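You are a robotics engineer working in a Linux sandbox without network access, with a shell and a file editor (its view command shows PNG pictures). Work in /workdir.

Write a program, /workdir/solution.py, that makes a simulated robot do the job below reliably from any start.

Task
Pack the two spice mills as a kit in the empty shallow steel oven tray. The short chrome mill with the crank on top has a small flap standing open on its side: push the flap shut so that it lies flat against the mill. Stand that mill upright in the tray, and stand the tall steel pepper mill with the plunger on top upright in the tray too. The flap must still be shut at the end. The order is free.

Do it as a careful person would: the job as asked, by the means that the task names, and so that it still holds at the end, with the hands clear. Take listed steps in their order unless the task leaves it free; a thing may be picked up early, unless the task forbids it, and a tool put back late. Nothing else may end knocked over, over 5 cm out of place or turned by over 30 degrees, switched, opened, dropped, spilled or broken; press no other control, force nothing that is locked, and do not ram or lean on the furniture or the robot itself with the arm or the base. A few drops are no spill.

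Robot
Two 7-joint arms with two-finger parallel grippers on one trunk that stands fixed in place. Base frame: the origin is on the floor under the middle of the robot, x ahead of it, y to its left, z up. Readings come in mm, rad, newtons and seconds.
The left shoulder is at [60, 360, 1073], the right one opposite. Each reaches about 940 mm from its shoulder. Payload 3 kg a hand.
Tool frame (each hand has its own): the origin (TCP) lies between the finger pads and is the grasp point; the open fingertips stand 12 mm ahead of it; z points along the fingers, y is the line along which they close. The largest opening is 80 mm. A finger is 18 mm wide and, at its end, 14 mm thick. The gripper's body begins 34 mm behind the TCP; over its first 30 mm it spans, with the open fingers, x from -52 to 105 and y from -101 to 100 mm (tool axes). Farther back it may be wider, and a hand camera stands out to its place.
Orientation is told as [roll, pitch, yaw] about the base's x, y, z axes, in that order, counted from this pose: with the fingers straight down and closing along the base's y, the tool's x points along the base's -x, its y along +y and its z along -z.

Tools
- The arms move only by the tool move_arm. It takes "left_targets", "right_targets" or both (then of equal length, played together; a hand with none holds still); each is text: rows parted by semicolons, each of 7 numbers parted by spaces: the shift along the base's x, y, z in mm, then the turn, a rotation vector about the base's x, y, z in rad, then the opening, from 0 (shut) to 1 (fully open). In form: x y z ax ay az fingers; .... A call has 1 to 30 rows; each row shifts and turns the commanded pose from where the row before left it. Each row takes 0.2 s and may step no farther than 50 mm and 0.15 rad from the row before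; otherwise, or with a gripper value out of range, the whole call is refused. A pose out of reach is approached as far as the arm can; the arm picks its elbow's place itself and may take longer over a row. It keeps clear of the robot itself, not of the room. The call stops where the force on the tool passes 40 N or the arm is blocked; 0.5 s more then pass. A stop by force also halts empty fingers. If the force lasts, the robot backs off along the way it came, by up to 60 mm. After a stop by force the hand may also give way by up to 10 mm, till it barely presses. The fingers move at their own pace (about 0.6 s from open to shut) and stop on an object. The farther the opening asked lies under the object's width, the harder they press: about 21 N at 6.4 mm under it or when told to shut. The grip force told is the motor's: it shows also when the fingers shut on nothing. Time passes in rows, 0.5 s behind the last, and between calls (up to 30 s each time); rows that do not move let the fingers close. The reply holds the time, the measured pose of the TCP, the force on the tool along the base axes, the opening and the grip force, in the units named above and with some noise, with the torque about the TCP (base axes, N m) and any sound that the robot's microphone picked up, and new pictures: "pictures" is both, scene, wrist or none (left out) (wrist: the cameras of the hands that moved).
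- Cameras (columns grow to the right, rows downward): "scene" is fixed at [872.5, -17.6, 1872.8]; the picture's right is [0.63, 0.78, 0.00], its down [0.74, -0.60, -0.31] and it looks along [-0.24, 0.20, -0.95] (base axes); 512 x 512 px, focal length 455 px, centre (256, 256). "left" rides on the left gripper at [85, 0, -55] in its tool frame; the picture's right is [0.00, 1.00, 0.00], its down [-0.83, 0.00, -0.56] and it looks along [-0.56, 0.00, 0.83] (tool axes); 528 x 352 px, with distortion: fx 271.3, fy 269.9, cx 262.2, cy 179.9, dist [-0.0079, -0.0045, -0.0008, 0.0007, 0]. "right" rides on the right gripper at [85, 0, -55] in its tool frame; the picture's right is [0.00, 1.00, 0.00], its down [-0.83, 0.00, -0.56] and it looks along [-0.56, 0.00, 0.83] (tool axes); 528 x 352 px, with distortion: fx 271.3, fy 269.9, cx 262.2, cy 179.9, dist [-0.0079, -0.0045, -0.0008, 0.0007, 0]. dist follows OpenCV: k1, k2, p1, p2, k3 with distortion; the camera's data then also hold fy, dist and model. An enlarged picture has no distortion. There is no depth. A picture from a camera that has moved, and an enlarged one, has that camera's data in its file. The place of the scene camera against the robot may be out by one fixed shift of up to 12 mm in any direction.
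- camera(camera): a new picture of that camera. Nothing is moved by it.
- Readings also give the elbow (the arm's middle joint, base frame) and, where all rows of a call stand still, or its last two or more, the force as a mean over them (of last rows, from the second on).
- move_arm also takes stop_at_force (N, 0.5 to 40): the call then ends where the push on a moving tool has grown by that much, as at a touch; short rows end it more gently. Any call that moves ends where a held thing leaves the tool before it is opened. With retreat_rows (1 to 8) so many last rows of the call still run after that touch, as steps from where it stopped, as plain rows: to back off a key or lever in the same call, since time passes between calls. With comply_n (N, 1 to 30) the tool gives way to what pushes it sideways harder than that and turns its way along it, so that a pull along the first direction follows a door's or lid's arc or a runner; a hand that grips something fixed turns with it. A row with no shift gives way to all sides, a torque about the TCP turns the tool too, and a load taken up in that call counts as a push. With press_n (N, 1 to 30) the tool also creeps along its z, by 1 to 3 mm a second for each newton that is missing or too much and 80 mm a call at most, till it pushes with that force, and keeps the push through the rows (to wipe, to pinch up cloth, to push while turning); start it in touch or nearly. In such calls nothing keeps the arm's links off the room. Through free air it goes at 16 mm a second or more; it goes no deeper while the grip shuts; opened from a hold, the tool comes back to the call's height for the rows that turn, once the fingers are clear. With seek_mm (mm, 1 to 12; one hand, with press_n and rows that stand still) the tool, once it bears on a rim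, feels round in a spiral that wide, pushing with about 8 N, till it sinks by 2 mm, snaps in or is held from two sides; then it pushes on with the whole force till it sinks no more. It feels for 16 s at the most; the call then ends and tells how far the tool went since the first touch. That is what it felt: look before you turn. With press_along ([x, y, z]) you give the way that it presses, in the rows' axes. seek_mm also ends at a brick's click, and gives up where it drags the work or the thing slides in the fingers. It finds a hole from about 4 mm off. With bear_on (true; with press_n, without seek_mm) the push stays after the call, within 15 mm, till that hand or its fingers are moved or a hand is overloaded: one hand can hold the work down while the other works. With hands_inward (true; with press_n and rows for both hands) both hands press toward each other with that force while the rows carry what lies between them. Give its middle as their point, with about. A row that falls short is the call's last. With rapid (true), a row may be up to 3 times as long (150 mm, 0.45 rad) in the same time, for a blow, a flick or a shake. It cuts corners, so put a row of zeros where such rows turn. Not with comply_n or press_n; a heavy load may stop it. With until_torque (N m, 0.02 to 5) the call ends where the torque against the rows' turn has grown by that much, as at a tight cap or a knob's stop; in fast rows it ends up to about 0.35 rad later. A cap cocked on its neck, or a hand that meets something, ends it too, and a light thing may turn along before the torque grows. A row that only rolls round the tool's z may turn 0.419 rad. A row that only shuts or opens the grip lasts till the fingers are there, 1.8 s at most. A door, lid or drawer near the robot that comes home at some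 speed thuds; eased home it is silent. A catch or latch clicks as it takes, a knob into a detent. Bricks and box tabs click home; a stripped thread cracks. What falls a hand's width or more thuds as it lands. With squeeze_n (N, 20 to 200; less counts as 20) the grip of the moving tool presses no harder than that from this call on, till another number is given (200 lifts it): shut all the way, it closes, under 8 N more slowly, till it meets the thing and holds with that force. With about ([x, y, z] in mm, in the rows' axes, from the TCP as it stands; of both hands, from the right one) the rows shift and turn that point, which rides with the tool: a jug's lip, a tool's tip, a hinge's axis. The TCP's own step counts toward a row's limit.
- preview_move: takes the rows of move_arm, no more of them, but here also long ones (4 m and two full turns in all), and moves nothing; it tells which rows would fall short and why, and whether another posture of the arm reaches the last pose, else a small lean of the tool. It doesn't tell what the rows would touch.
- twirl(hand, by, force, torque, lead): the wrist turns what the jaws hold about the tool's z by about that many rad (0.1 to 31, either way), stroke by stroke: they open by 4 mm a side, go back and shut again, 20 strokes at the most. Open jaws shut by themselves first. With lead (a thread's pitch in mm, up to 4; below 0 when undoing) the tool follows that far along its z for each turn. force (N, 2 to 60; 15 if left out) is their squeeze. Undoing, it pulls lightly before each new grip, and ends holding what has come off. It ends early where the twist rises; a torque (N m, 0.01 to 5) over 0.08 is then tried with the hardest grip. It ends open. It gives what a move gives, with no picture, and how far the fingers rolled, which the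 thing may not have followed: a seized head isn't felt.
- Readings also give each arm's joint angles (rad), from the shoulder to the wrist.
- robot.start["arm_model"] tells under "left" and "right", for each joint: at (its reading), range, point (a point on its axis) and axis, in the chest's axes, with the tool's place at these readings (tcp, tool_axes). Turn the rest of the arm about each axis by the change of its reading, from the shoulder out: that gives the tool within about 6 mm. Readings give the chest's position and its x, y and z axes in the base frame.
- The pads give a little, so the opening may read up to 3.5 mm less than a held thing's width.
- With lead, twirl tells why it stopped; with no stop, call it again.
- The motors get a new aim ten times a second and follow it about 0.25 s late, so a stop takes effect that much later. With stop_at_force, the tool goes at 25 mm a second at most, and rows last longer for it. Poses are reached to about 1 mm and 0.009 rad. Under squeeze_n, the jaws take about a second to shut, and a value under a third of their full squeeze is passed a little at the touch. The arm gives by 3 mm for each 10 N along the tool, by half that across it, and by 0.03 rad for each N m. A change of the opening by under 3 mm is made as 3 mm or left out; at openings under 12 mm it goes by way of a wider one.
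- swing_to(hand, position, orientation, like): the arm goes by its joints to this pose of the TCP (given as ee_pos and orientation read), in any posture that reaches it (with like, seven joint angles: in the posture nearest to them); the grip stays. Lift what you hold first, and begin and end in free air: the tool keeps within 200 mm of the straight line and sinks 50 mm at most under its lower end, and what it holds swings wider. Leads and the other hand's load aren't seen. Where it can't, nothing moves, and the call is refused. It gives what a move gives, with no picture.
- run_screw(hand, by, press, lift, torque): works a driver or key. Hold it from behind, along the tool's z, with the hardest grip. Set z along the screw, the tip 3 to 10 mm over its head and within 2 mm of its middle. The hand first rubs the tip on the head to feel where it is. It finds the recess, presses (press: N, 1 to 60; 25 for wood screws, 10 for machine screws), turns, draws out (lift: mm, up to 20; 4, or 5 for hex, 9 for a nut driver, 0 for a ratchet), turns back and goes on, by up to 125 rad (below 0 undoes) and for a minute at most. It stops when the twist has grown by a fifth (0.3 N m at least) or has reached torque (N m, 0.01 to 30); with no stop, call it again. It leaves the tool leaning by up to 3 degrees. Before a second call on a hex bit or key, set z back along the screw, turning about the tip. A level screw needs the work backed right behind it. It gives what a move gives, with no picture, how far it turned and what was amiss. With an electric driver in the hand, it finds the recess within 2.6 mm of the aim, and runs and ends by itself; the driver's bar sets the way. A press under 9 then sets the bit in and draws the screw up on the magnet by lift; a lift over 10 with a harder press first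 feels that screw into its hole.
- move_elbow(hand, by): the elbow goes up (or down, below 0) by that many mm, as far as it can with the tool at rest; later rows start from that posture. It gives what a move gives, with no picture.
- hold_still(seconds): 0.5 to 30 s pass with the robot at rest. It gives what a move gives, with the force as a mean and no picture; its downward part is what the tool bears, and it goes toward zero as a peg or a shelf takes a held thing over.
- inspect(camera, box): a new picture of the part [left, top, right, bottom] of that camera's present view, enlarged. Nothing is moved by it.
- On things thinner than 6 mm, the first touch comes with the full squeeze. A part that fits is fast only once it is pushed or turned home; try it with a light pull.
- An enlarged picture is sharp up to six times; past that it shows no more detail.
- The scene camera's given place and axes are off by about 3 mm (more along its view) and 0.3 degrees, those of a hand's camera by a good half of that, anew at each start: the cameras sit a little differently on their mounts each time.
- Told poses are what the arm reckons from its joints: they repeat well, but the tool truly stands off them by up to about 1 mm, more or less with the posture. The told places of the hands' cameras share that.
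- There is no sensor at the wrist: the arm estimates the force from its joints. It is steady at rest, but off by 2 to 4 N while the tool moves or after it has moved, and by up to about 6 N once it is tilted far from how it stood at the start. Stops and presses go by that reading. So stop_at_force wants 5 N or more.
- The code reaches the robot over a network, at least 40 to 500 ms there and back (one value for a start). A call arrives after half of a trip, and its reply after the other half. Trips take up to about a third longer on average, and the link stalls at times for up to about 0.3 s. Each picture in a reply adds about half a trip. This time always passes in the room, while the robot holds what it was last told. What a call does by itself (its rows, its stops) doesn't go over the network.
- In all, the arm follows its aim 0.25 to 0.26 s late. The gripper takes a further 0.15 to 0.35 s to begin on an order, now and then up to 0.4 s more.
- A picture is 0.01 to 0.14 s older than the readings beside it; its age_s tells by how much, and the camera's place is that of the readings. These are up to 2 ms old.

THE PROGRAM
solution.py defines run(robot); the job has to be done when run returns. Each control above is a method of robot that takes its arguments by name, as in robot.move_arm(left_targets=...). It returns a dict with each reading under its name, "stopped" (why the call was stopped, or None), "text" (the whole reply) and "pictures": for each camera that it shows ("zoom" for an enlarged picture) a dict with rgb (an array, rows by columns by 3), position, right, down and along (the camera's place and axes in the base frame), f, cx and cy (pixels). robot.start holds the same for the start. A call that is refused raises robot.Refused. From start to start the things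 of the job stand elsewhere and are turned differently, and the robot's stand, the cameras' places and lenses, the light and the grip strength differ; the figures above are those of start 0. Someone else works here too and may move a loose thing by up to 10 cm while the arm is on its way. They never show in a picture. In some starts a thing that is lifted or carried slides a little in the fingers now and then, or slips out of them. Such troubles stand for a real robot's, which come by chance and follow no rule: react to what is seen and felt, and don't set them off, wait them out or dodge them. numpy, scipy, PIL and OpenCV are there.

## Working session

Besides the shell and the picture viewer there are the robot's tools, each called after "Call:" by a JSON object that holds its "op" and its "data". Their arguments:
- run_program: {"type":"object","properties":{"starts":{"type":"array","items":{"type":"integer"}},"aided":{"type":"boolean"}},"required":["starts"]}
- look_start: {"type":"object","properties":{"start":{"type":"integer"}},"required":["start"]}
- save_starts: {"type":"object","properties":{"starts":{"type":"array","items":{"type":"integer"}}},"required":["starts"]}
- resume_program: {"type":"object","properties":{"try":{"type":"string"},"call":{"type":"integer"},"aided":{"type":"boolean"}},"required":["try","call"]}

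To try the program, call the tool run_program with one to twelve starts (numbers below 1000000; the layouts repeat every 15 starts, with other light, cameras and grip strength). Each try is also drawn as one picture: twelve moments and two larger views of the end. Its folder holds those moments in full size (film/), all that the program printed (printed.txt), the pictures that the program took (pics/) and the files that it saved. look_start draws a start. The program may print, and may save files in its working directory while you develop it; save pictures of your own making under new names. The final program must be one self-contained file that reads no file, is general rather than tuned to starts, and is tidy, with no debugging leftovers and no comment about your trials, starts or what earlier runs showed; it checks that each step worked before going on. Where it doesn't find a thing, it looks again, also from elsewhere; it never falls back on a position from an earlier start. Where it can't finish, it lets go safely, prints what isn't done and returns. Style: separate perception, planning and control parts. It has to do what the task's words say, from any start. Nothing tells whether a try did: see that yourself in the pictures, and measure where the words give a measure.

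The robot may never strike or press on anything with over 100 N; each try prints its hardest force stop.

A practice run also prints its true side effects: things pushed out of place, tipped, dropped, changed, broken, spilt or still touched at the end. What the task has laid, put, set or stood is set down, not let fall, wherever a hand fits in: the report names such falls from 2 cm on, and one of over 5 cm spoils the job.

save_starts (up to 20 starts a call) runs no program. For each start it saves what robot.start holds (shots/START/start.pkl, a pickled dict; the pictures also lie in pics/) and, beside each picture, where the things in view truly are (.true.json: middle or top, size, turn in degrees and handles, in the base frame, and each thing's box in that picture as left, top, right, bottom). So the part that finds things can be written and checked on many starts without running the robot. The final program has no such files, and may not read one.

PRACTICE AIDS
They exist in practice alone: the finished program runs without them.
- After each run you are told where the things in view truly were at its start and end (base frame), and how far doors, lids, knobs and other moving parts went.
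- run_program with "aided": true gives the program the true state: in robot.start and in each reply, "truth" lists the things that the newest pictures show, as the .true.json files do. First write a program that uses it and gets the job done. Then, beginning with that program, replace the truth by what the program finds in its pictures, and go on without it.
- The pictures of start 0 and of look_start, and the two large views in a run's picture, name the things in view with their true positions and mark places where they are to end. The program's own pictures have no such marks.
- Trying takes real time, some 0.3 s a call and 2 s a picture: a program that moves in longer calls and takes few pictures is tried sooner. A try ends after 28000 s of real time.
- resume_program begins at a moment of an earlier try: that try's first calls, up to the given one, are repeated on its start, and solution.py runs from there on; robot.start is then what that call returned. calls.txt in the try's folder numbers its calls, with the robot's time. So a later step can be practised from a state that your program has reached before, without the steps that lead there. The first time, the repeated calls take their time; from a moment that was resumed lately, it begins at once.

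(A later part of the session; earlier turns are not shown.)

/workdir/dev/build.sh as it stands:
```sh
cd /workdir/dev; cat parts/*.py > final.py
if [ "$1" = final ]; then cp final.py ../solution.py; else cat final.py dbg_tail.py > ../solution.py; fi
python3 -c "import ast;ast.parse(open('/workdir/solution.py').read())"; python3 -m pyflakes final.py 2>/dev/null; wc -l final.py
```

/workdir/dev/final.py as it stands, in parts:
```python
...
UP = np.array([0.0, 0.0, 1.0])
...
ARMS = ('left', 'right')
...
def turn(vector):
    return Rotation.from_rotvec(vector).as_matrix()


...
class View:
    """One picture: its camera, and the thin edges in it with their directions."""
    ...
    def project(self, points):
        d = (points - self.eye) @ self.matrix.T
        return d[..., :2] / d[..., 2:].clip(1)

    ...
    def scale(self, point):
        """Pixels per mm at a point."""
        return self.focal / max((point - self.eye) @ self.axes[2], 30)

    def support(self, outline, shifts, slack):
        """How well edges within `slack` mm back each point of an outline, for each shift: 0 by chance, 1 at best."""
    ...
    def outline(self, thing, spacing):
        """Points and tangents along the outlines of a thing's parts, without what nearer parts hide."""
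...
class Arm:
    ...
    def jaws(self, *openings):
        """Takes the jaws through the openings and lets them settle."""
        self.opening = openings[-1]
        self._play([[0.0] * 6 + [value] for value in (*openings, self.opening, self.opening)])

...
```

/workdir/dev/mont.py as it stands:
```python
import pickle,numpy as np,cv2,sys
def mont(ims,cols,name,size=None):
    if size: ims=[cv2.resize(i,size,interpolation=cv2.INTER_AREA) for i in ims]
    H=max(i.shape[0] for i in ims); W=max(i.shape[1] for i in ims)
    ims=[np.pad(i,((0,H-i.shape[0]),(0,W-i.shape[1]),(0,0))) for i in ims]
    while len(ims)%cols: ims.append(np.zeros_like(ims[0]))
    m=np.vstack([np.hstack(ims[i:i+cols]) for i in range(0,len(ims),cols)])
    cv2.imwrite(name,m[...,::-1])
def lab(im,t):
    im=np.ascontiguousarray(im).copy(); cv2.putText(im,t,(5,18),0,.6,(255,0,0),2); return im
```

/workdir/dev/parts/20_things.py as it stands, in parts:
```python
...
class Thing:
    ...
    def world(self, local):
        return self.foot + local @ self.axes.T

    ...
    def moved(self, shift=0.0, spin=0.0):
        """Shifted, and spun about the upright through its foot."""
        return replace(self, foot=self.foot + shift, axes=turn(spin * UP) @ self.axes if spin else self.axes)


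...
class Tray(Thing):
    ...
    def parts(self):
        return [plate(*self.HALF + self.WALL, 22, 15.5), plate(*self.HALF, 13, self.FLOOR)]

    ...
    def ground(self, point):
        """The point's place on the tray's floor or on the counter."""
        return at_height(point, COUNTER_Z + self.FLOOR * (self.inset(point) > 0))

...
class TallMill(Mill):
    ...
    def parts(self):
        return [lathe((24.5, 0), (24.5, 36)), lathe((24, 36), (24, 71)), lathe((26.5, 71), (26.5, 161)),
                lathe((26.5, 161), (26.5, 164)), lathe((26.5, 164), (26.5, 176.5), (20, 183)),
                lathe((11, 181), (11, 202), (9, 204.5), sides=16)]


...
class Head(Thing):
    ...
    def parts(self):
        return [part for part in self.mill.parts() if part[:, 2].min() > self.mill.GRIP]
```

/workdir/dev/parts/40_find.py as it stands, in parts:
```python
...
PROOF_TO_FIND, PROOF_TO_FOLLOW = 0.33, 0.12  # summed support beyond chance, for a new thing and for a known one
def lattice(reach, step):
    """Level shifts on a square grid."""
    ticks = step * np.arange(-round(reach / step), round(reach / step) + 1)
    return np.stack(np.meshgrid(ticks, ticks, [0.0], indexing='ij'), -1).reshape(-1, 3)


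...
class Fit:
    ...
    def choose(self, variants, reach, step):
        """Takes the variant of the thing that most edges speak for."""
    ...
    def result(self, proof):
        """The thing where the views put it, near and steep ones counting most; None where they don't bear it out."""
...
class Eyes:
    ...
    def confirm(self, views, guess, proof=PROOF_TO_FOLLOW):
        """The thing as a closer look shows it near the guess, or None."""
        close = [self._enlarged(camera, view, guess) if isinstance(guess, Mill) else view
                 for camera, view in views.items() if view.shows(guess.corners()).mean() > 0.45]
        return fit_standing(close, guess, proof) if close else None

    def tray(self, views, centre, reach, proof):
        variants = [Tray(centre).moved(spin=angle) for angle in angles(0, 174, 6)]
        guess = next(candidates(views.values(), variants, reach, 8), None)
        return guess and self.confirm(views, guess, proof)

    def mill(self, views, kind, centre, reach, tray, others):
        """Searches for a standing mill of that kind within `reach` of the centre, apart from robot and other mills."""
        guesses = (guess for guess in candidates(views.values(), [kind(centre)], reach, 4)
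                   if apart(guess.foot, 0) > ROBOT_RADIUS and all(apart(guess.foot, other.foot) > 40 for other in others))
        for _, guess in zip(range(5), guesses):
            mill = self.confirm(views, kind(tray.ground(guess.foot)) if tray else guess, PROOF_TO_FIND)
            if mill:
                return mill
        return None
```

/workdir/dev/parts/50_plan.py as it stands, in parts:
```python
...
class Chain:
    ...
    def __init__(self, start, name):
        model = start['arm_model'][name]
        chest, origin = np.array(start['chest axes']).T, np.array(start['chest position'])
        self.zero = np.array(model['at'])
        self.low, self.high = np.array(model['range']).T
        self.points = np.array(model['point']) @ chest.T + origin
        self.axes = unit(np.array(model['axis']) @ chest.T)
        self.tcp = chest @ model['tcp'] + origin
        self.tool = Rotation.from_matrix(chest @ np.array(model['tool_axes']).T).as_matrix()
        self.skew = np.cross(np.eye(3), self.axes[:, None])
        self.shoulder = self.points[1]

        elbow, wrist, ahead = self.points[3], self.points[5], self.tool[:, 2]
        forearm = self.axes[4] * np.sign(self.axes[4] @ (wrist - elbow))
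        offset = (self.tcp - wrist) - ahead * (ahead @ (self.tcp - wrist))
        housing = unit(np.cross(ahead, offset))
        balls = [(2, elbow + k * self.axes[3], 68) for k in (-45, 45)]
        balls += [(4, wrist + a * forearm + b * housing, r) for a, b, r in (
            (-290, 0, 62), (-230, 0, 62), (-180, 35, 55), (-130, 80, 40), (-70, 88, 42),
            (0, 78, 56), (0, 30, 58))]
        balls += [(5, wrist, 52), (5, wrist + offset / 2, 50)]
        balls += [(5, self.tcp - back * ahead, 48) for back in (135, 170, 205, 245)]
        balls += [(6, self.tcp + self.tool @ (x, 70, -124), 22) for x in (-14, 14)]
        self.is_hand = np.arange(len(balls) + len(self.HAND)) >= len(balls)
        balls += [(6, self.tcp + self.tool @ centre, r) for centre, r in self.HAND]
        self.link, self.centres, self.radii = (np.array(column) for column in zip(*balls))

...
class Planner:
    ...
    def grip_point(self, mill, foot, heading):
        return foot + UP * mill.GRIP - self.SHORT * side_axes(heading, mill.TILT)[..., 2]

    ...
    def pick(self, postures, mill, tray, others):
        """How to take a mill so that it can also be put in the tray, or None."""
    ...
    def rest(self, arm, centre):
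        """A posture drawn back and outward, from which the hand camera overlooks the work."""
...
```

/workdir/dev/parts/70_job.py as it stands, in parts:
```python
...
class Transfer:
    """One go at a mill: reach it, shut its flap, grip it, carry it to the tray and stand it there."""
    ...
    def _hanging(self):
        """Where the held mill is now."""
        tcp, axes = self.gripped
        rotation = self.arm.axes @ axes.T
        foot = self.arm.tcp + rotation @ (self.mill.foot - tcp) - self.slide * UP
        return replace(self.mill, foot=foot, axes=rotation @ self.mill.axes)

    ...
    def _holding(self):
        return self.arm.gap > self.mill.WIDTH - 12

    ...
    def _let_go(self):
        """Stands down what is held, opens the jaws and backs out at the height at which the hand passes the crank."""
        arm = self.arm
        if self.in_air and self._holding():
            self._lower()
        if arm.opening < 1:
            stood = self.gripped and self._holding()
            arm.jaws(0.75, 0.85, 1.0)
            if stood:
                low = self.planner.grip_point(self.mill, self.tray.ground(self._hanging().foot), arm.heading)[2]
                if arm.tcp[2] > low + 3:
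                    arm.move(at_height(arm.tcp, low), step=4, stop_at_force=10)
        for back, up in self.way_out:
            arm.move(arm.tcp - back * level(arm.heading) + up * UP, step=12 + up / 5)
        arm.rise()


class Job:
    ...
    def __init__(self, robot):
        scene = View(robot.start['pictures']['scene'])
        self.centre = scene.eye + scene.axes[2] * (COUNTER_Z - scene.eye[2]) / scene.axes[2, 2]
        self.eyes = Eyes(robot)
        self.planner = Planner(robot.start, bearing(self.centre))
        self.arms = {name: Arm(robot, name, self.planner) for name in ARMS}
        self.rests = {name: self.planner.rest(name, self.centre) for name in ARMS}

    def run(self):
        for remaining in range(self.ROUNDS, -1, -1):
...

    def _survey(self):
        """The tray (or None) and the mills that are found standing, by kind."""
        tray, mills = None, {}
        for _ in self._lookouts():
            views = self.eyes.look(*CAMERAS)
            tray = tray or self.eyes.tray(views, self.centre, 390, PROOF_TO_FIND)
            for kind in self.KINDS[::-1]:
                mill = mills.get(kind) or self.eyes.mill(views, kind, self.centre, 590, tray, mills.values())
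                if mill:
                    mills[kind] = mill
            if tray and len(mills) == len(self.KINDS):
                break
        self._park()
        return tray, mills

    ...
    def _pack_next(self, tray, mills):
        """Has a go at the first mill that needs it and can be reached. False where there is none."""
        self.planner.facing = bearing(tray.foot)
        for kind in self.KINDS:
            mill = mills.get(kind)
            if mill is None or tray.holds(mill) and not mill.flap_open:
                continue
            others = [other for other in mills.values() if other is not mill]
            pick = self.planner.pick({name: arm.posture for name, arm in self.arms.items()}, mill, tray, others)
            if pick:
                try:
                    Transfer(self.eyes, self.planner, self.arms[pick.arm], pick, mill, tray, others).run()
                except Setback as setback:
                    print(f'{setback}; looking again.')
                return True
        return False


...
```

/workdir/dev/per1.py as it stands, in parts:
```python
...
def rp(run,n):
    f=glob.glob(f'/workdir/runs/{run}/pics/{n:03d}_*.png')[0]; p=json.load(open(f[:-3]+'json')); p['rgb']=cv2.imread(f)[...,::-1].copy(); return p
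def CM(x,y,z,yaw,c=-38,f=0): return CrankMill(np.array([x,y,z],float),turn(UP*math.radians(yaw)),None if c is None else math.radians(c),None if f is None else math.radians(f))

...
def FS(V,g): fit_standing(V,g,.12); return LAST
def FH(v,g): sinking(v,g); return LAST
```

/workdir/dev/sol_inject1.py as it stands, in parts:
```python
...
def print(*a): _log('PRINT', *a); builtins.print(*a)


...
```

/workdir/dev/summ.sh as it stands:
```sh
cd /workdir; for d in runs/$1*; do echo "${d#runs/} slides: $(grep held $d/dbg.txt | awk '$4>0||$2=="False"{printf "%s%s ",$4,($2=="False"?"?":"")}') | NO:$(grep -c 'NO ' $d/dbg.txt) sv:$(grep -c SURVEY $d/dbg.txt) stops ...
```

View /workdir/dev/a.png

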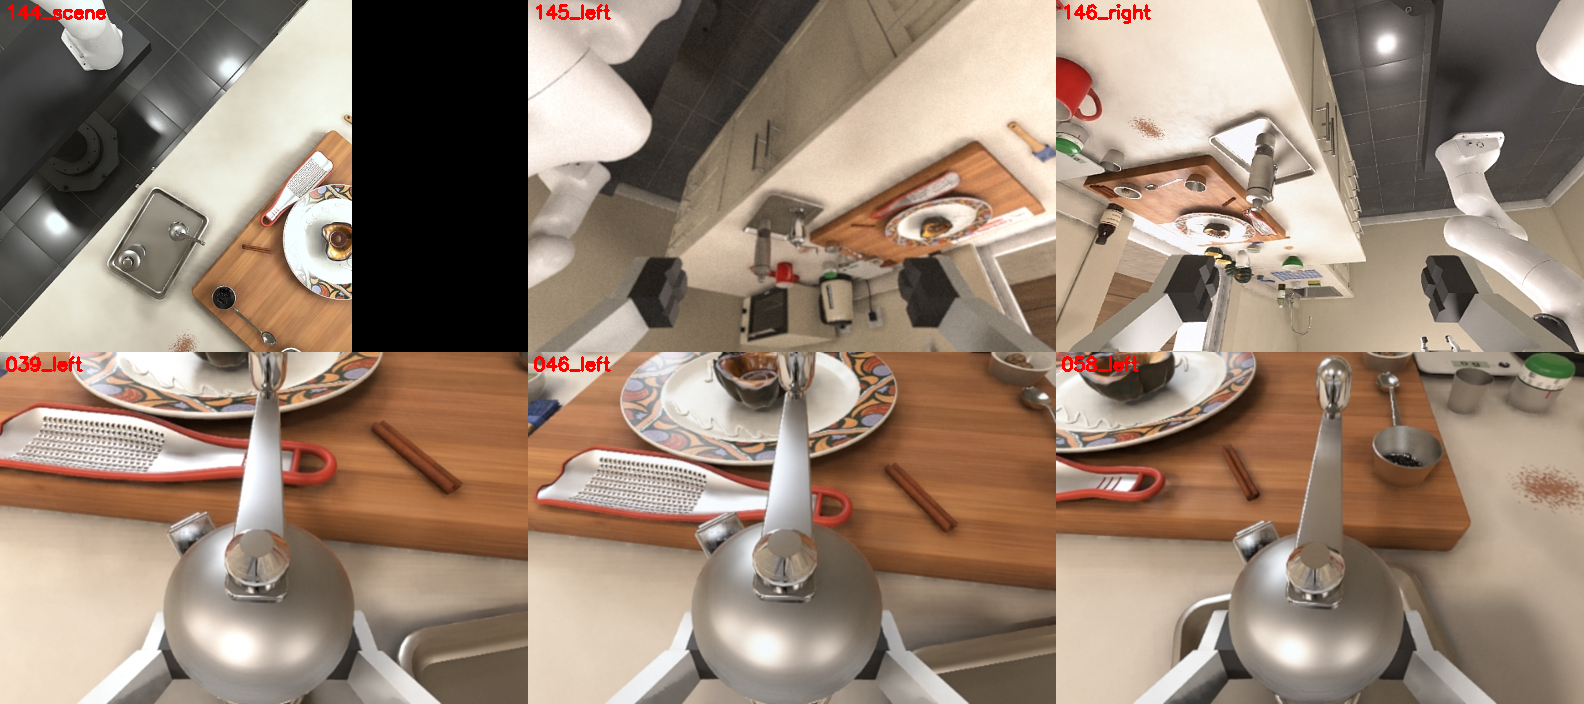

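```bash
cd /workdir/dev; python3 - <<'E'
def sub(f,a,b):
    s=open(f).read(); assert s.count(a)==1,(f,a,s.count(a)); open(f,'w').write(s.replace(a,b))
sub('parts/20_things.py','''        return [part for part in self.mill.parts() if part[:, 2].min() > self.mill.GRIP]
''','''        return [part for part in self.mill.parts() if part[:, 2].min() > self.mill.GRIP]

    def tipped(self, vector):
        """Turned by a rotation vector about the middle of the cap."""
        cap, rotation = self.world(UP * (self.mill.HEIGHT - 25)), turn(vector)
        return replace(self, foot=cap + rotation @ (self.foot - cap), axes=rotation @ self.axes)
''')
f='parts/40_find.py'
sub(f,'''14, 1)
''','''14, 1)
    fit.choose([fit.thing.tipped(lean).moved(-drop * UP) for lean in lattice(0.16, 0.08) for drop in (-4, 0, 4)], 3, 1)
''')
sub(f,'zip(range(5), guesses)','zip(range(7), guesses)')
f='parts/70_job.py'
sub(f,'''            stood = self.gripped and self._holding()
            arm.jaws(0.75, 0.85, 1.0)
            if stood:
                low = self.planner.grip_point(self.mill, self.tray.ground(self._hanging().foot), arm.heading)[2]
''','''            stood = self.gripped and self._holding()
            arm.jaws(0.75, 0.85, 1.0)
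            if stood:
                self.mill = replace(self._hanging(), foot=self.tray.ground(self._hanging().foot))
                low = self.planner.grip_point(self.mill, self.mill.foot, arm.heading)[2]
''')
sub(f,'''        self.rests = {name: self.planner.rest(name, self.centre) for name in ARMS}
''','''        self.rests = {name: self.planner.rest(name, self.centre) for name in ARMS}
        self.last_seen = {}
''')
sub(f,'''                mill = mills.get(kind) or self.eyes.mill(views, kind, self.centre, 590, tray, mills.values())
                if mill:
                    mills[kind] = mill
''','''                mill = mills.get(kind) or self._find(views, kind, tray, mills.values())
                if mill:
                    mills[kind] = self.last_seen[kind] = mill
''')
sub(f,'''    def _survey(self):''','''    def _find(self, views, kind, tray, others):
        """Looks for a mill where it last was, then all over the counter."""
        last = self.last_seen.get(kind)
        return (last and self.eyes.confirm(views, kind(last.foot), PROOF_TO_FIND)
                or self.eyes.mill(views, kind, self.centre, 590, tray, others))

    def _survey(self):''')
sub(f,"others = [other for other in mills.values() if other is not mill]","others = [other for other in self.last_seen.values() if other is not mill]")
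sub(f,'''                try:
                    Transfer(self.eyes, self.planner, self.arms[pick.arm], pick, mill, tray, others).run()
                except Setback as setback:
                    print(f'{setback}; looking again.')
''','''                transfer = Transfer(self.eyes, self.planner, self.arms[pick.arm], pick, mill, tray, others)
                try:
                    transfer.run()
                except Setback as setback:
                    print(f'{setback}; looking again.')
                self.last_seen[kind] = transfer.mill
''')
E
bash build.sh; cat > t8.py <<'E'
from per1 import *
for run,n,a in (('012_start23',39,(755,226,900,44)),('012_start23',58,(733,52,950,41)),('008_start0',51,(662.3,384.9,941,-45))):
    v=View(rp(run,n)); t=time.time(); f=FH(v,CM(*a)); print(n,f.scores,f.result().foot,time.time()-t)
E
python3 t8.py; awk 'length>120{print FILENAME": "FNR": "length}' parts/*.py
```

```text
1064 final.py
39 [0.69] [754.  226.5 899. ] 0.20254755020141602
58 [0.52] [733.5   68.39 943.35] 0.1966869831085205
51 [0.82] [660.8  373.01 922.35] 0.24294376373291016
parts/30_view.py: 13: 123
parts/40_find.py: 34: 124
parts/40_find.py: 140: 122
parts/70_job.py: 149: 125
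```

Call:
{"op": "run_program", "data": {"starts": [33,34,45,55,57,61,62,71,73,74,80,82]}}

```text
start 33: the program ran to its end; ended at 221 s after 183 calls; force stops 0; side effects: none; picture: runs/013_start33/film.png
truly, at the start (base frame, mm): mill hatch middle [749.0, 294.0, 972.0], turned to 40.0 degrees (shut 0.0, open 40.0); chrome crank mill middle [723.0, 321.0, 957.0], turned 45.0 degrees; oven tray middle [578.0, 20.0, 909.0], turned -100.0 degrees; steel pepper mill middle [700.0, -260.0, 944.0], turned -90.0 degrees; pepper mill plunger middle [700.0, -260.0, 1092.0], slid to -0.0 (shut 0.0, open 16.0); pepper mill barrel middle [700.0, -260.0, 1026.0], turned -90.0 degrees; mill crank middle [727.0, 286.0, 1023.0], turned to -0.0 degrees (shut 0.0, open 360.0); steel vanilla cup middle [865.0, -18.0, 953.0], turned -90.0 degrees; spice grater middle [826.0, 325.0, 947.0], turned -93.0 degrees; cinnamon stick middle [853.0, 137.0, 942.0], turned -148.0 degrees
truly, at the end (base frame, mm): mill hatch middle [603.0, 63.0, 982.0], turned to 0.0 degrees (shut 0.0, open 40.0); chrome crank mill middle [585.0, 80.0, 961.0], turned 46.0 degrees; oven tray middle [578.0, 20.0, 909.0], turned -100.0 degrees; steel pepper mill middle [533.0, -40.0, 948.0], turned -75.0 degrees
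truly, parts that move: mill hatch turns from 0 (shut) to 40 (open) degrees: 40 at the start, -0 to 40 on the way, 0 at the end; pepper mill plunger slides from 0 (shut) to 16 (open) mm: -0 at the start, -0 to -0 on the way, -0 at the end; mill crank turns from 0 (shut) to 360 (open) degrees: -0 at the start, -0 to -0 on the way, -0 at the end; dial turns from 0 (shut) to 355 (open) degrees: 0 at the start, 0 to 0 on the way, 0 at the end
crank mill: it does not sit well in the fingers; looking again.
Done: both mills stand in the tray, the flap is shut.

start 34: the program ran to its end; ended at 130 s after 129 calls; force stops 0; side effects: none; picture: runs/013_start34/film.png
truly, at the start (base frame, mm): mill hatch middle [562.0, 379.0, 972.0], turned to 40.0 degrees (shut 0.0, open 40.0); chrome crank mill middle [593.0, 358.0, 957.0], turned -123.0 degrees; oven tray middle [676.0, 80.0, 909.0], turned 110.0 degrees; steel pepper mill middle [750.0, -160.0, 944.0], turned -90.0 degrees; pepper mill plunger middle [750.0, -160.0, 1092.0], slid to -0.0 (shut 0.0, open 16.0); mill crank middle [582.0, 391.0, 1023.0], turned to -0.0 degrees (shut 0.0, open 360.0); pepper mill barrel middle [750.0, -160.0, 1026.0], turned -90.0 degrees
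truly, at the end (base frame, mm): mill hatch middle [677.0, 159.0, 982.0], turned to 0.0 degrees (shut 0.0, open 40.0); chrome crank mill middle [692.0, 140.0, 961.0], turned -143.0 degrees; oven tray middle [676.0, 80.0, 909.0], turned 110.0 degrees; steel pepper mill middle [666.0, 10.0, 948.0], turned -75.0 degrees
truly, parts that move: mill hatch turns from 0 (shut) to 40 (open) degrees: 40 at the start, -0 to 40 on the way, 0 at the end; pepper mill plunger slides from 0 (shut) to 16 (open) mm: -0 at the start, -0 to -0 on the way, -0 at the end; mill crank turns from 0 (shut) to 360 (open) degrees: -0 at the start, -0 to -0 on the way, -0 at the end; dial turns from 0 (shut) to 355 (open) degrees: 0 at the start, 0 to 0 on the way, 0 at the end
Done: both mills stand in the tray, the flap is shut.

start 45: the program ran to its end; ended at 164 s after 133 calls; force stops 0; side effects: none; picture: runs/013_start45/film.png
truly, at the start (base frame, mm): mill hatch middle [692.0, 359.0, 972.0], turned to 40.0 degrees (shut 0.0, open 40.0); chrome crank mill middle [665.0, 385.0, 957.0], turned 47.0 degrees; oven tray middle [725.0, 155.0, 909.0], turned -93.0 degrees; steel pepper mill middle [800.0, -210.0, 944.0], turned -90.0 degrees; mill crank middle [670.0, 351.0, 1023.0], turned to -0.0 degrees (shut 0.0, open 360.0); pepper mill plunger middle [800.0, -210.0, 1092.0], slid to -0.0 (shut 0.0, open 16.0); pepper mill barrel middle [800.0, -210.0, 1026.0], turned -90.0 degrees
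truly, at the end (base frame, mm): mill hatch middle [749.0, 205.0, 982.0], turned to 0.0 degrees (shut 0.0, open 40.0); chrome crank mill middle [733.0, 223.0, 961.0], turned 43.0 degrees; oven tray middle [725.0, 155.0, 909.0], turned -93.0 degrees; steel pepper mill middle [726.0, 97.0, 948.0], turned -61.0 degrees
truly, parts that move: mill hatch turns from 0 (shut) to 40 (open) degrees: 40 at the start, -0 to 40 on the way, 0 at the end; mill crank turns from 0 (shut) to 360 (open) degrees: -0 at the start, -0 to -0 on the way, 0 at the end; pepper mill plunger slides from 0 (shut) to 16 (open) mm: -0 at the start, -0 to -0 on the way, -0 at the end; dial turns from 0 (shut) to 355 (open) degrees: 0 at the start, 0 to 0 on the way, 0 at the end
Done: both mills stand in the tray, the flap is shut.

start 55: the program ran to its end; ended at 313 s after 299 calls; force stops 0; side effects: none; picture: runs/013_start55/film.png
truly, at the start (base frame, mm): mill hatch middle [588.0, 405.0, 972.0], turned to 40.0 degrees (shut 0.0, open 40.0); chrome crank mill middle [565.0, 375.0, 957.0], turned 142.0 degrees; oven tray middle [642.0, 18.0, 909.0], turned -79.0 degrees; steel pepper mill middle [700.0, -210.0, 944.0], turned -90.0 degrees; mill crank middle [599.0, 383.0, 1023.0], turned to -0.0 degrees (shut 0.0, open 360.0); pepper mill plunger middle [700.0, -210.0, 1092.0], slid to -0.0 (shut 0.0, open 16.0); pepper mill barrel middle [700.0, -210.0, 1026.0], turned -90.0 degrees; steel vanilla cup middle [865.0, 32.0, 953.0], turned -90.0 degrees
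truly, at the end (base frame, mm): mill hatch middle [683.0, 102.0, 982.0], turned to 0.0 degrees (shut 0.0, open 40.0); chrome crank mill middle [667.0, 84.0, 961.0], turned 139.0 degrees; oven tray middle [642.0, 18.0, 909.0], turned -79.0 degrees; steel pepper mill middle [656.0, -38.0, 948.0], turned -75.0 degrees
truly, parts that move: mill hatch turns from 0 (shut) to 40 (open) degrees: 40 at the start, -0 to 40 on the way, 0 at the end; mill crank turns from 0 (shut) to 360 (open) degrees: -0 at the start, -0 to -0 on the way, -0 at the end; pepper mill plunger slides from 0 (shut) to 16 (open) mm: -0 at the start, -0 to -0 on the way, -0 at the end; dial turns from 0 (shut) to 355 (open) degrees: 0 at the start, 0 to 0 on the way, 0 at the end
crank mill: it is not where it was seen; looking again.
crank mill: it is not where it was seen; looking again.
crank mill: it is not where it was seen; looking again.
crank mill: it is not where it was seen; looking again.
crank mill: it is not where it was seen; looking again.
Done: both mills stand in the tray, the flap is shut.

start 57: the program ran to its end; ended at 155 s after 137 calls; force stops 0; side effects: none; picture: runs/013_start57/film.png
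truly, at the start (base frame, mm): mill hatch middle [536.0, 366.0, 972.0], turned to 40.0 degrees (shut 0.0, open 40.0); chrome crank mill middle [551.0, 332.0, 957.0], turned -156.0 degrees; oven tray middle [620.0, -2.0, 909.0], turned 170.0 degrees; steel pepper mill middle [700.0, -210.0, 944.0], turned -90.0 degrees; mill crank middle [560.0, 366.0, 1023.0], turned to -0.0 degrees (shut 0.0, open 360.0); pepper mill plunger middle [700.0, -210.0, 1092.0], slid to -0.0 (shut 0.0, open 16.0); pepper mill barrel middle [700.0, -210.0, 1026.0], turned -90.0 degrees; steel vanilla cup middle [865.0, 32.0, 953.0], turned -90.0 degrees; cinnamon stick middle [853.0, 187.0, 942.0], turned -148.0 degrees
truly, at the end (base frame, mm): mill hatch middle [686.0, 37.0, 982.0], turned to 0.0 degrees (shut 0.0, open 40.0); chrome crank mill middle [686.0, 12.0, 961.0], turned 180.0 degrees; oven tray middle [620.0, -2.0, 909.0], turned 170.0 degrees; steel pepper mill middle [561.0, 5.0, 948.0], turned -90.0 degrees
truly, parts that move: mill hatch turns from 0 (shut) to 40 (open) degrees: 40 at the start, -0 to 40 on the way, 0 at the end; mill crank turns from 0 (shut) to 360 (open) degrees: -0 at the start, -0 to -0 on the way, -0 at the end; pepper mill plunger slides from 0 (shut) to 16 (open) mm: -0 at the start, -0 to -0 on the way, -0 at the end; dial turns from 0 (shut) to 355 (open) degrees: 0 at the start, 0 to 0 on the way, 0 at the end
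Done: both mills stand in the tray, the flap is shut.

start 61: the program ran to its end; ended at 136 s after 128 calls; force stops 0; side effects: none; picture: runs/013_start61/film.png
truly, at the start (base frame, mm): mill hatch middle [561.0, 154.0, 972.0], turned to 40.0 degrees (shut 0.0, open 40.0); chrome crank mill middle [555.0, 191.0, 957.0], turned 9.0 degrees; oven tray middle [626.0, -3.0, 909.0], turned 167.0 degrees; steel pepper mill middle [700.0, -260.0, 944.0], turned -90.0 degrees; pepper mill plunger middle [700.0, -260.0, 1092.0], slid to -0.0 (shut 0.0, open 16.0); mill crank middle [538.0, 161.0, 1023.0], turned to -0.0 degrees (shut 0.0, open 360.0); pepper mill barrel middle [700.0, -260.0, 1026.0], turned -90.0 degrees; spice grater middle [827.0, 325.0, 947.0], turned -93.0 degrees; cinnamon stick middle [853.0, 137.0, 942.0], turned -148.0 degrees; steel vanilla cup middle [865.0, -18.0, 953.0], turned -90.0 degrees
truly, at the end (base frame, mm): mill hatch middle [697.0, -5.0, 982.0], turned to 0.0 degrees (shut 0.0, open 40.0); chrome crank mill middle [697.0, 19.0, 961.0], turned 0.0 degrees; oven tray middle [626.0, -3.0, 909.0], turned 167.0 degrees; steel pepper mill middle [567.0, -22.0, 948.0], turned -75.0 degrees
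truly, parts that move: mill hatch turns from 0 (shut) to 40 (open) degrees: 40 at the start, -0 to 40 on the way, 0 at the end; pepper mill plunger slides from 0 (shut) to 16 (open) mm: -0 at the start, -0 to -0 on the way, -0 at the end; mill crank turns from 0 (shut) to 360 (open) degrees: -0 at the start, -0 to -0 on the way, -0 at the end; dial turns from 0 (shut) to 355 (open) degrees: 0 at the start, 0 to 0 on the way, 0 at the end
Done: both mills stand in the tray, the flap is shut.

start 62: the program ran to its end; ended at 194 s after 137 calls; force stops 0; side effects: none; picture: runs/013_start62/film.png
truly, at the start (base frame, mm): mill hatch middle [522.0, 363.0, 972.0], turned to 40.0 degrees (shut 0.0, open 40.0); chrome crank mill middle [543.0, 332.0, 957.0], turned -146.0 degrees; oven tray middle [619.0, -23.0, 909.0], turned 178.0 degrees; steel pepper mill middle [700.0, -160.0, 944.0], turned -90.0 degrees; pepper mill plunger middle [700.0, -160.0, 1092.0], slid to -0.0 (shut 0.0, open 16.0); pepper mill barrel middle [700.0, -160.0, 1026.0], turned -90.0 degrees; mill crank middle [546.0, 367.0, 1023.0], turned to -0.0 degrees (shut 0.0, open 360.0); steel vanilla cup middle [865.0, 82.0, 953.0], turned -90.0 degrees; mug middle [910.0, -260.0, 947.0], turned 110.0 degrees; spice grater middle [827.0, 425.0, 947.0], turned -93.0 degrees; cinnamon stick middle [853.0, 237.0, 942.0], turned -148.0 degrees; tasting spoon middle [980.0, 78.0, 945.0], turned 3.0 degrees
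truly, at the end (base frame, mm): mill hatch middle [680.0, -4.0, 982.0], turned to 0.0 degrees (shut 0.0, open 40.0); chrome crank mill middle [679.0, -28.0, 961.0], turned 178.0 degrees; oven tray middle [619.0, -23.0, 909.0], turned 178.0 degrees; steel pepper mill middle [554.0, -19.0, 948.0], turned -90.0 degrees
truly, parts that move: mill hatch turns from 0 (shut) to 40 (open) degrees: 40 at the start, -0 to 40 on the way, 0 at the end; pepper mill plunger slides from 0 (shut) to 16 (open) mm: -0 at the start, -0 to -0 on the way, -0 at the end; mill crank turns from 0 (shut) to 360 (open) degrees: -0 at the start, -0 to -0 on the way, 0 at the end; dial turns from 0 (shut) to 355 (open) degrees: 0 at the start, 0 to 0 on the way, 0 at the end; top baking cabinet drawer slides from 0 (shut) to 475 (open) mm: 0 at the start, 0 to 0 on the way, 0 at the end
Done: both mills stand in the tray, the flap is shut.

start 71: the program ran to its end; ended at 189 s after 132 calls; force stops 0; side effects: none; picture: runs/013_start71/film.png
truly, at the start (base frame, mm): mill hatch middle [229.0, 741.0, 972.0], turned to 40.0 degrees (shut 0.0, open 40.0); chrome crank mill middle [242.0, 776.0, 957.0], turned -20.0 degrees; oven tray middle [420.0, 430.0, 909.0], turned 119.0 degrees; steel pepper mill middle [679.0, 311.0, 944.0], turned -45.0 degrees; mill crank middle [212.0, 758.0, 1023.0], turned to -0.0 degrees (shut 0.0, open 360.0); pepper mill plunger middle [679.0, 311.0, 1092.0], slid to -0.0 (shut 0.0, open 16.0); pepper mill barrel middle [679.0, 311.0, 1026.0], turned -45.0 degrees; spice grater middle [354.0, 815.0, 947.0], turned -48.0 degrees
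truly, at the end (base frame, mm): mill hatch middle [403.0, 487.0, 982.0], turned to 0.0 degrees (shut 0.0, open 40.0); chrome crank mill middle [420.0, 504.0, 961.0], turned -44.0 degrees; oven tray middle [420.0, 430.0, 909.0], turned 119.0 degrees; steel pepper mill middle [445.0, 376.0, 948.0], turned -30.0 degrees
truly, parts that move: mill hatch turns from 0 (shut) to 40 (open) degrees: 40 at the start, -0 to 40 on the way, 0 at the end; mill crank turns from 0 (shut) to 360 (open) degrees: -0 at the start, -0 to -0 on the way, -0 at the end; pepper mill plunger slides from 0 (shut) to 16 (open) mm: -0 at the start, -0 to -0 on the way, -0 at the end; top utensil cabinet drawer slides from 0 (shut) to 475 (open) mm: 0 at the start, 0 to 0 on the way, 0 at the end; dial turns from 0 (shut) to 355 (open) degrees: 0 at the start, 0 to 0 on the way, 0 at the end
Done: both mills stand in the tray, the flap is shut.

start 73: the program ran to its end; ended at 150 s after 130 calls; force stops 0; side effects: none; picture: runs/013_start73/film.png
truly, at the start (base frame, mm): mill hatch middle [780.0, 329.0, 972.0], turned to 40.0 degrees (shut 0.0, open 40.0); chrome crank mill middle [742.0, 330.0, 957.0], turned 89.0 degrees; oven tray middle [685.0, -35.0, 909.0], turned -112.0 degrees; steel pepper mill middle [750.0, -260.0, 944.0], turned -90.0 degrees; pepper mill plunger middle [750.0, -260.0, 1092.0], slid to -0.0 (shut 0.0, open 16.0); pepper mill barrel middle [750.0, -260.0, 1026.0], turned -90.0 degrees; mill crank middle [769.0, 308.0, 1023.0], turned to -0.0 degrees (shut 0.0, open 360.0); spice grater middle [877.0, 325.0, 947.0], turned -93.0 degrees
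truly, at the end (base frame, mm): mill hatch middle [725.0, 9.0, 982.0], turned to 0.0 degrees (shut 0.0, open 40.0); chrome crank mill middle [704.0, 22.0, 961.0], turned 57.0 degrees; oven tray middle [685.0, -35.0, 909.0], turned -112.0 degrees; steel pepper mill middle [668.0, -93.0, 948.0], turned -75.0 degrees
truly, parts that move: mill hatch turns from 0 (shut) to 40 (open) degrees: 40 at the start, -0 to 40 on the way, 0 at the end; pepper mill plunger slides from 0 (shut) to 16 (open) mm: -0 at the start, -0 to -0 on the way, -0 at the end; mill crank turns from 0 (shut) to 360 (open) degrees: -0 at the start, -0 to -0 on the way, 0 at the end; dial turns from 0 (shut) to 355 (open) degrees: 0 at the start, 0 to 0 on the way, 0 at the end
Done: both mills stand in the tray, the flap is shut.

start 74: the program ran to its end; ended at 168 s after 129 calls; force stops 0; side effects: none; picture: runs/013_start74/film.png
truly, at the start (base frame, mm): mill hatch middle [653.0, 323.0, 972.0], turned to 40.0 degrees (shut 0.0, open 40.0); chrome crank mill middle [683.0, 301.0, 957.0], turned -126.0 degrees; oven tray middle [668.0, -31.0, 909.0], turned 86.0 degrees; steel pepper mill middle [750.0, -210.0, 944.0], turned -90.0 degrees; pepper mill plunger middle [750.0, -210.0, 1092.0], slid to -0.0 (shut 0.0, open 16.0); mill crank middle [674.0, 335.0, 1023.0], turned to -0.0 degrees (shut 0.0, open 360.0); pepper mill barrel middle [750.0, -210.0, 1026.0], turned -90.0 degrees
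truly, at the end (base frame, mm): mill hatch middle [655.0, 42.0, 982.0], turned to 0.0 degrees (shut 0.0, open 40.0); chrome crank mill middle [671.0, 24.0, 961.0], turned -138.0 degrees; oven tray middle [668.0, -31.0, 909.0], turned 86.0 degrees; steel pepper mill middle [631.0, -91.0, 948.0], turned -75.0 degrees
truly, parts that move: mill hatch turns from 0 (shut) to 40 (open) degrees: 40 at the start, -0 to 40 on the way, 0 at the end; pepper mill plunger slides from 0 (shut) to 16 (open) mm: -0 at the start, -0 to -0 on the way, -0 at the end; mill crank turns from 0 (shut) to 360 (open) degrees: -0 at the start, -0 to -0 on the way, -0 at the end; dial turns from 0 (shut) to 355 (open) degrees: 0 at the start, 0 to 0 on the way, 0 at the end
Done: both mills stand in the tray, the flap is shut.

start 80: the program ran to its end; ended at 176 s after 134 calls; force stops 0; side effects: none; picture: runs/013_start80/film.png
truly, at the start (base frame, mm): mill hatch middle [703.0, 411.0, 972.0], turned to 40.0 degrees (shut 0.0, open 40.0); chrome crank mill middle [673.0, 388.0, 957.0], turned 127.0 degrees; oven tray middle [749.0, 36.0, 909.0], turned 79.0 degrees; steel pepper mill middle [800.0, -260.0, 944.0], turned -90.0 degrees; mill crank middle [708.0, 387.0, 1023.0], turned to -0.0 degrees (shut 0.0, open 360.0); pepper mill plunger middle [800.0, -260.0, 1092.0], slid to -0.0 (shut 0.0, open 16.0); pepper mill barrel middle [800.0, -260.0, 1026.0], turned -90.0 degrees
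truly, at the end (base frame, mm): chrome crank mill middle [756.0, 92.0, 961.0], turned 122.0 degrees; oven tray middle [749.0, 36.0, 909.0], turned 79.0 degrees; steel pepper mill middle [737.0, -24.0, 948.0], turned -75.0 degrees
truly, parts that move: mill hatch turns from 0 (shut) to 40 (open) degrees: 40 at the start, -0 to 40 on the way, 0 at the end; mill crank turns from 0 (shut) to 360 (open) degrees: -0 at the start, -0 to -0 on the way, -0 at the end; pepper mill plunger slides from 0 (shut) to 16 (open) mm: -0 at the start, -0 to -0 on the way, -0 at the end; dial turns from 0 (shut) to 355 (open) degrees: 0 at the start, 0 to 0 on the way, 0 at the end
Done: both mills stand in the tray, the flap is shut.

start 82: the program ran to its end; ended at 152 s after 138 calls; force stops 0; side effects: none; picture: runs/013_start82/film.png
truly, at the start (base frame, mm): mill hatch middle [641.0, 345.0, 972.0], turned to 40.0 degrees (shut 0.0, open 40.0); chrome crank mill middle [662.0, 376.0, 957.0], turned -34.0 degrees; oven tray middle [573.0, -13.0, 909.0], turned 88.0 degrees; steel pepper mill middle [700.0, -210.0, 944.0], turned -90.0 degrees; pepper mill plunger middle [700.0, -210.0, 1092.0], slid to -0.0 (shut 0.0, open 16.0); mill crank middle [629.0, 366.0, 1023.0], turned to -0.0 degrees (shut 0.0, open 360.0); pepper mill barrel middle [700.0, -210.0, 1026.0], turned -90.0 degrees; spice grater middle [826.0, 375.0, 947.0], turned -93.0 degrees; steel vanilla cup middle [865.0, 32.0, 953.0], turned -90.0 degrees
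truly, at the end (base frame, mm): mill hatch middle [557.0, 42.0, 982.0], turned to 0.0 degrees (shut 0.0, open 40.0); chrome crank mill middle [578.0, 54.0, 961.0], turned -61.0 degrees; oven tray middle [573.0, -13.0, 909.0], turned 88.0 degrees; steel pepper mill middle [572.0, -84.0, 948.0], turned -75.0 degrees
truly, parts that move: mill hatch turns from 0 (shut) to 40 (open) degrees: 40 at the start, -0 to 40 on the way, 0 at the end; pepper mill plunger slides from 0 (shut) to 16 (open) mm: -0 at the start, -0 to -0 on the way, -0 at the end; mill crank turns from 0 (shut) to 360 (open) degrees: -0 at the start, -0 to -0 on the way, -0 at the end; dial turns from 0 (shut) to 355 (open) degrees: 0 at the start, 0 to 0 on the way, 0 at the end
Done: both mills stand in the tray, the flap is shut.
```

```bash
cd /workdir; bash dev/summ.sh 013 | cut -c1-150; echo; head -34 runs/013_start55/dbg.txt | cut -c1-150; echo ...; grep "CrankMill\|PRINT" runs/013_start55/dbg.txt | sed -n '16,48p' | grep -v SURVEY | cut -c1-90; echo; grep -n "does not sit" -B18 runs/013_start33/dbg.txt | cut -c1-90
```

```text
013_start33 slides: 18 18 15 6 6 5 6 7  | NO:0 sv:4 stops:4 jaws:47.0 47.0 51.8  sc:0.16 0.14 0.20  crank mill: it does not sit well in the fingers; l
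013_start34 slides:  | NO:0 sv:3 stops:2 jaws:46.8 51.4  sc:0.23 0.14  
013_start45 slides:  | NO:0 sv:3 stops:2 jaws:46.9 51.8  sc:0.22 0.11  
013_start55 slides:  | NO:5 sv:8 stops:2 jaws:47.1 52.0  sc:0.19 0.23 0.23 0.19 0.23 0.23 0.28  crank mill: it is not where it was seen; looking again
crank mill: it is not where it was seen; looking again.
crank mill: it is not where it was seen; looking again.
crank mill: it is not where it was seen; looking again.
crank mill: it is not where it was seen; looking again.
013_start57 slides:  | NO:0 sv:3 stops:2 jaws:46.8 51.7  sc:-0.01 0.29  
013_start61 slides:  | NO:0 sv:3 stops:2 jaws:46.9 52.1  sc:0.14 0.19  
013_start62 slides:  | NO:0 sv:3 stops:2 jaws:46.8 51.7  sc:-0.05 0.17  
013_start71 slides:  | NO:0 sv:3 stops:2 jaws:46.7 52.1  sc:0.16 0.31  
013_start73 slides:  | NO:0 sv:3 stops:2 jaws:46.7 52.1  sc:0.03 0.25  
013_start74 slides:  | NO:0 sv:3 stops:2 jaws:46.9 51.7  sc:0.14 0.16  
013_start80 slides: 7 7 4 7 4 7  | NO:0 sv:3 stops:1 jaws:47.1 51.9  sc:0.15 0.14  
013_start82 slides:  | NO:0 sv:3 stops:2 jaws:46.8 51.8  sc:0.12 0.17  

  right move [ 485.2  -12.1 1195.3] err 0.3 gap 80.0  
    fit [75. 64. 77.] Tray[643.2  19.7 900. ] y100 
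    fit [82. 52. 77.] TallMill[ 701.6 -206.3  900. ] y0 
    fit [79. 50. 53.] CrankMill[564.9 379.2 900. ] y52 c-38 f40 
SURVEY (Tray[643.2  19.7 900. ] y100, (TallMill[ 701.6 -206.3  900. ] y0, CrankMill[564.9 379.2 900. ] y52 c-38 f40)) [6.9s]
Pick left h-38 side-1 sc0.19 q[-35. -62. -10. 263. 137.  98. 126.] [4.9s]
    fit [60.] CrankMill[564.9 376.2 900. ] y52 c-38 f40 
    fit [83. 73. 77.] TallMill[ 701.9 -205.7  900. ] y0 
  left move [ 500.8  439.1 1038.2] err 0.6 gap 80.0  
    fit [40.] NO CrankMill[564.9 376.2 900. ] y51 c-38 f40 
  left move [ 501.8  440.  1195.6] err 1.5 gap 80.0  
PRINT crank mill: it is not where it was seen; looking again.
    fit [75. 65. 75.] Tray[642.9  19.9 900. ] y100 
    fit [83. 48. 76.] TallMill[ 701.7 -206.4  900. ] y0 
    fit [78. 48. 53.] CrankMill[564.7 380.1 900. ] y51 c-38 f40 
SURVEY (Tray[642.9  19.9 900. ] y100, (TallMill[ 701.7 -206.4  900. ] y0, CrankMill[564.7 380.1 900. ] y51 c-38 f40)) [4.9s]
Pick left h-39 side-1 sc0.23 q[-77. -62.  22. 261. 148. 121. 122.] [4.0s]
    fit [60.] CrankMill[564.7 376.1 900. ] y52 c-38 f40 
    fit [82. 72. 78.] TallMill[ 701.8 -205.8  900. ] y0 
  left move [ 502.1  439.8 1038.4] err 0.4 gap 80.0  
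    fit [40.] NO CrankMill[564.7 376.1 900. ] y52 c-38 f40 
  left move [ 502.1  440.4 1195.6] err 0.8 gap 80.0  
PRINT crank mill: it is not where it was seen; looking again.
    fit [75. 63. 77.] Tray[643.   19.7 900. ] y100 
    fit [82. 52. 77.] TallMill[ 701.5 -206.4  900. ] y0 
    fit [78. 47. 52.] CrankMill[565.  379.8 900. ] y51 c-38 f40 
SURVEY (Tray[643.   19.7 900. ] y100, (TallMill[ 701.5 -206.4  900. ] y0, CrankMill[565.  379.8 900. ] y51 c-38 f40)) [4.7s]
Pick left h-39 side-1 sc0.23 q[-73. -61.  19. 261. 147. 120. 122.] [5.2s]
    fit [60.] CrankMill[565.  375.8 900. ] y52 c-38 f40 
    fit [83. 72. 77.] TallMill[ 701.8 -205.8  900. ] y0 
  left move [ 502.   439.3 1038.2] err 0.9 gap 80.0  
    fit [41.] NO CrankMill[565.  375.8 900. ] y50 c-38 f40 
  left move [ 502.6  439.9 1195.2] err 0.9 gap 80.0  
PRINT crank mill: it is not where it was seen; looking again.
...
    fit [78. 51. 52.] CrankMill[564.2 379.5 900. ] y52 c-38 f40 
    fit [57.] CrankMill[564.2 376.5 900. ] y51 c-38 f40 
    fit [40.] NO CrankMill[564.2 376.5 900. ] y52 c-38 f40 
PRINT crank mill: it is not where it was seen; looking again.
    fit [78. 46. 53.] CrankMill[564.9 380.  900. ] y51 c-38 f40 
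    fit [58.] CrankMill[564.9 376.  900. ] y52 c-38 f40 
    fit [40.] NO CrankMill[564.9 376.  900. ] y50 c-38 f40 
PRINT crank mill: it is not where it was seen; looking again.
    fit [79. 49. 53.] CrankMill[564.3 379.9 900. ] y51 c-38 f40 
    fit [59.] CrankMill[564.8 375.9 900. ] y52 c-38 f40 
    fit [42.] CrankMill[562.8 376.9 900. ] y51 c-38 f40 
    fit [47.] CrankMill[563.3 375.9 900. ] y54 c-38 f40 
    fit [68. 50. 61.] CrankMill[667.7  89.9 904. ] y48 c-38 f0 
    fit [68. 53.] CrankMill[668.  89. 904.] y48 c-38 f0 
    fit [68. 51.] CrankMill[667.9  88.8 904. ] y48 c-38 f0 
    fit [70. 55. 55.] CrankMill[667.8  88.9 904. ] y48 c-38 f0 
PRINT Done: both mills stand in the tray, the flap is shut.

17-    fit [86.] Head[719.8 321.4 899. ] y-45 
18-    fit [54. 74.] Tray[574.9  18.  900. ] y80 
19-    fit [82. 75.] TallMill[ 698.9 -263.8  900. ] y0 
20-place ([584.8  77.2 904. ], 0.81) 
21-  left move [ 718.3  316.4 1009.5] err 1.3 gap 51.5  
22-    fit [80.] Head[726.6 308.5 921.4] y-45 
23-  held True slide 18 clear 22.4 
24-  left move [718.7 315.7 992.9] err 11.8 gap 49.9 STOP stopped in row 12 (left hand): t
25-    fit [89.] Head[719.  308.3 905.4] y-45 
26-  held True slide 18 clear 6.4 
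27-  left move [718.8 316.2 985.4] err 5.0 gap 47.0 STOP stopped in row 7 (left hand): the
28-    fit [84.] Head[721.9 315.1 900.9] y-45 
29-  held True slide 15 clear 1.9 
30-  left jaws 80.0 
31-  left move [718.7 315.6 969.5] err 1.2 gap 80.0  
32-  left move [679.1 278.3 969.3] err 1.0 gap 80.0  
33-  left move [ 657.2  258.  1038.7] err 0.8 gap 80.0  
34-  left move [ 657.9  256.9 1196.4] err 1.9 gap 80.0  
35:PRINT crank mill: it does not sit well in the fingers; looking again.
```

```bash
cd /workdir/dev; ls ../runs/013_start55/pics | grep png | sed -n '8,22p' | tr '\n' ' '; cat > t12.py <<'E'
from per1 import *
import os
ims=[]
fs=sorted(glob.glob('/workdir/runs/013_start55/pics/*_left.png'))
for f in fs:
    n=int(os.path.basename(f)[:3]); p=rp('013_start55',n)
    if 1100<p['position'][2]<1160 and len(ims)<3 or 1040<p['position'][2]<1075 and len(ims)==3:
        v=View(p); F=FS([v],CM(564.9,376.2,900,52,-38,40)); r=F.thing.moved(F.shifts[0]); print(n,F.scores,v.scale(r.world(UP*70)))
        im=cv2.resize(p['rgb'],None,fx=1,fy=1); o=v.outline(r,2); s=v.support(o,np.zeros((1,3)),.7)[0]
        for q,k in zip(v.project(o[0]),s): cv2.circle(im,tuple(np.round(q).astype(int).tolist()),1,(0,255,0) if k>.4 else (255,0,0),-1)
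        ims+=[p['rgb'],im,np.clip(np.linalg.norm(v.edges,axis=2)*255,0,255).astype(np.uint8)[...,None].repeat(3,2)]
mont(ims,3,'a.png')
E
python3 t12.py; cd ..; for d in runs/009* runs/013*; do grep -A1 "move.*gap [78]" $d/dbg.txt | grep "fit \[[0-9]*\.\] .*Mill" | sed 's/.*fit \[\([0-9]*\)\.\] \(NO \)*\(.\).*/\3\1/' | head -4 | tr '\n' ' '; echo -n "| "; done
```

```text
015_zoom.png 016_zoom.png 017_zoom.png 018_zoom.png 019_zoom.png 028_left.png 029_zoom.png 030_scene.png 031_left.png 032_right.png 033_zoom.png 034_zoom.png 035_zoom.png 037_left.png 038_zoom.png 37 [0.39] 1.3546506309586148
219 [0.47] 2.117144169948382
C54 C62 T65 T71 | C50 C60 T63 T61 | C48 C49 T58 T52 | C52 C65 T67 T73 | C56 C62 T59 T63 | C53 C50 T54 T52 | C52 C53 T69 T69 | C57 C67 T74 T74 | C57 C51 T69 T72 | C59 C66 T67 T65 | C63 C67 T59 T49 | C56 C62 T64 T66 | C55 C55 C55 C58 | C62 C64 T55 T58 | C60 C66 T70 T74 | C40 C40 C41 C40 | C56 C72 T62 T67 | C54 C59 T61 T69 | C65 C69 T72 T77 | C55 C63 T63 T64 | C54 C67 T68 T71 | C60 C66 T66 T74 | C55 C68 T63 T64 | C44 C55 T59 T57 | 
```

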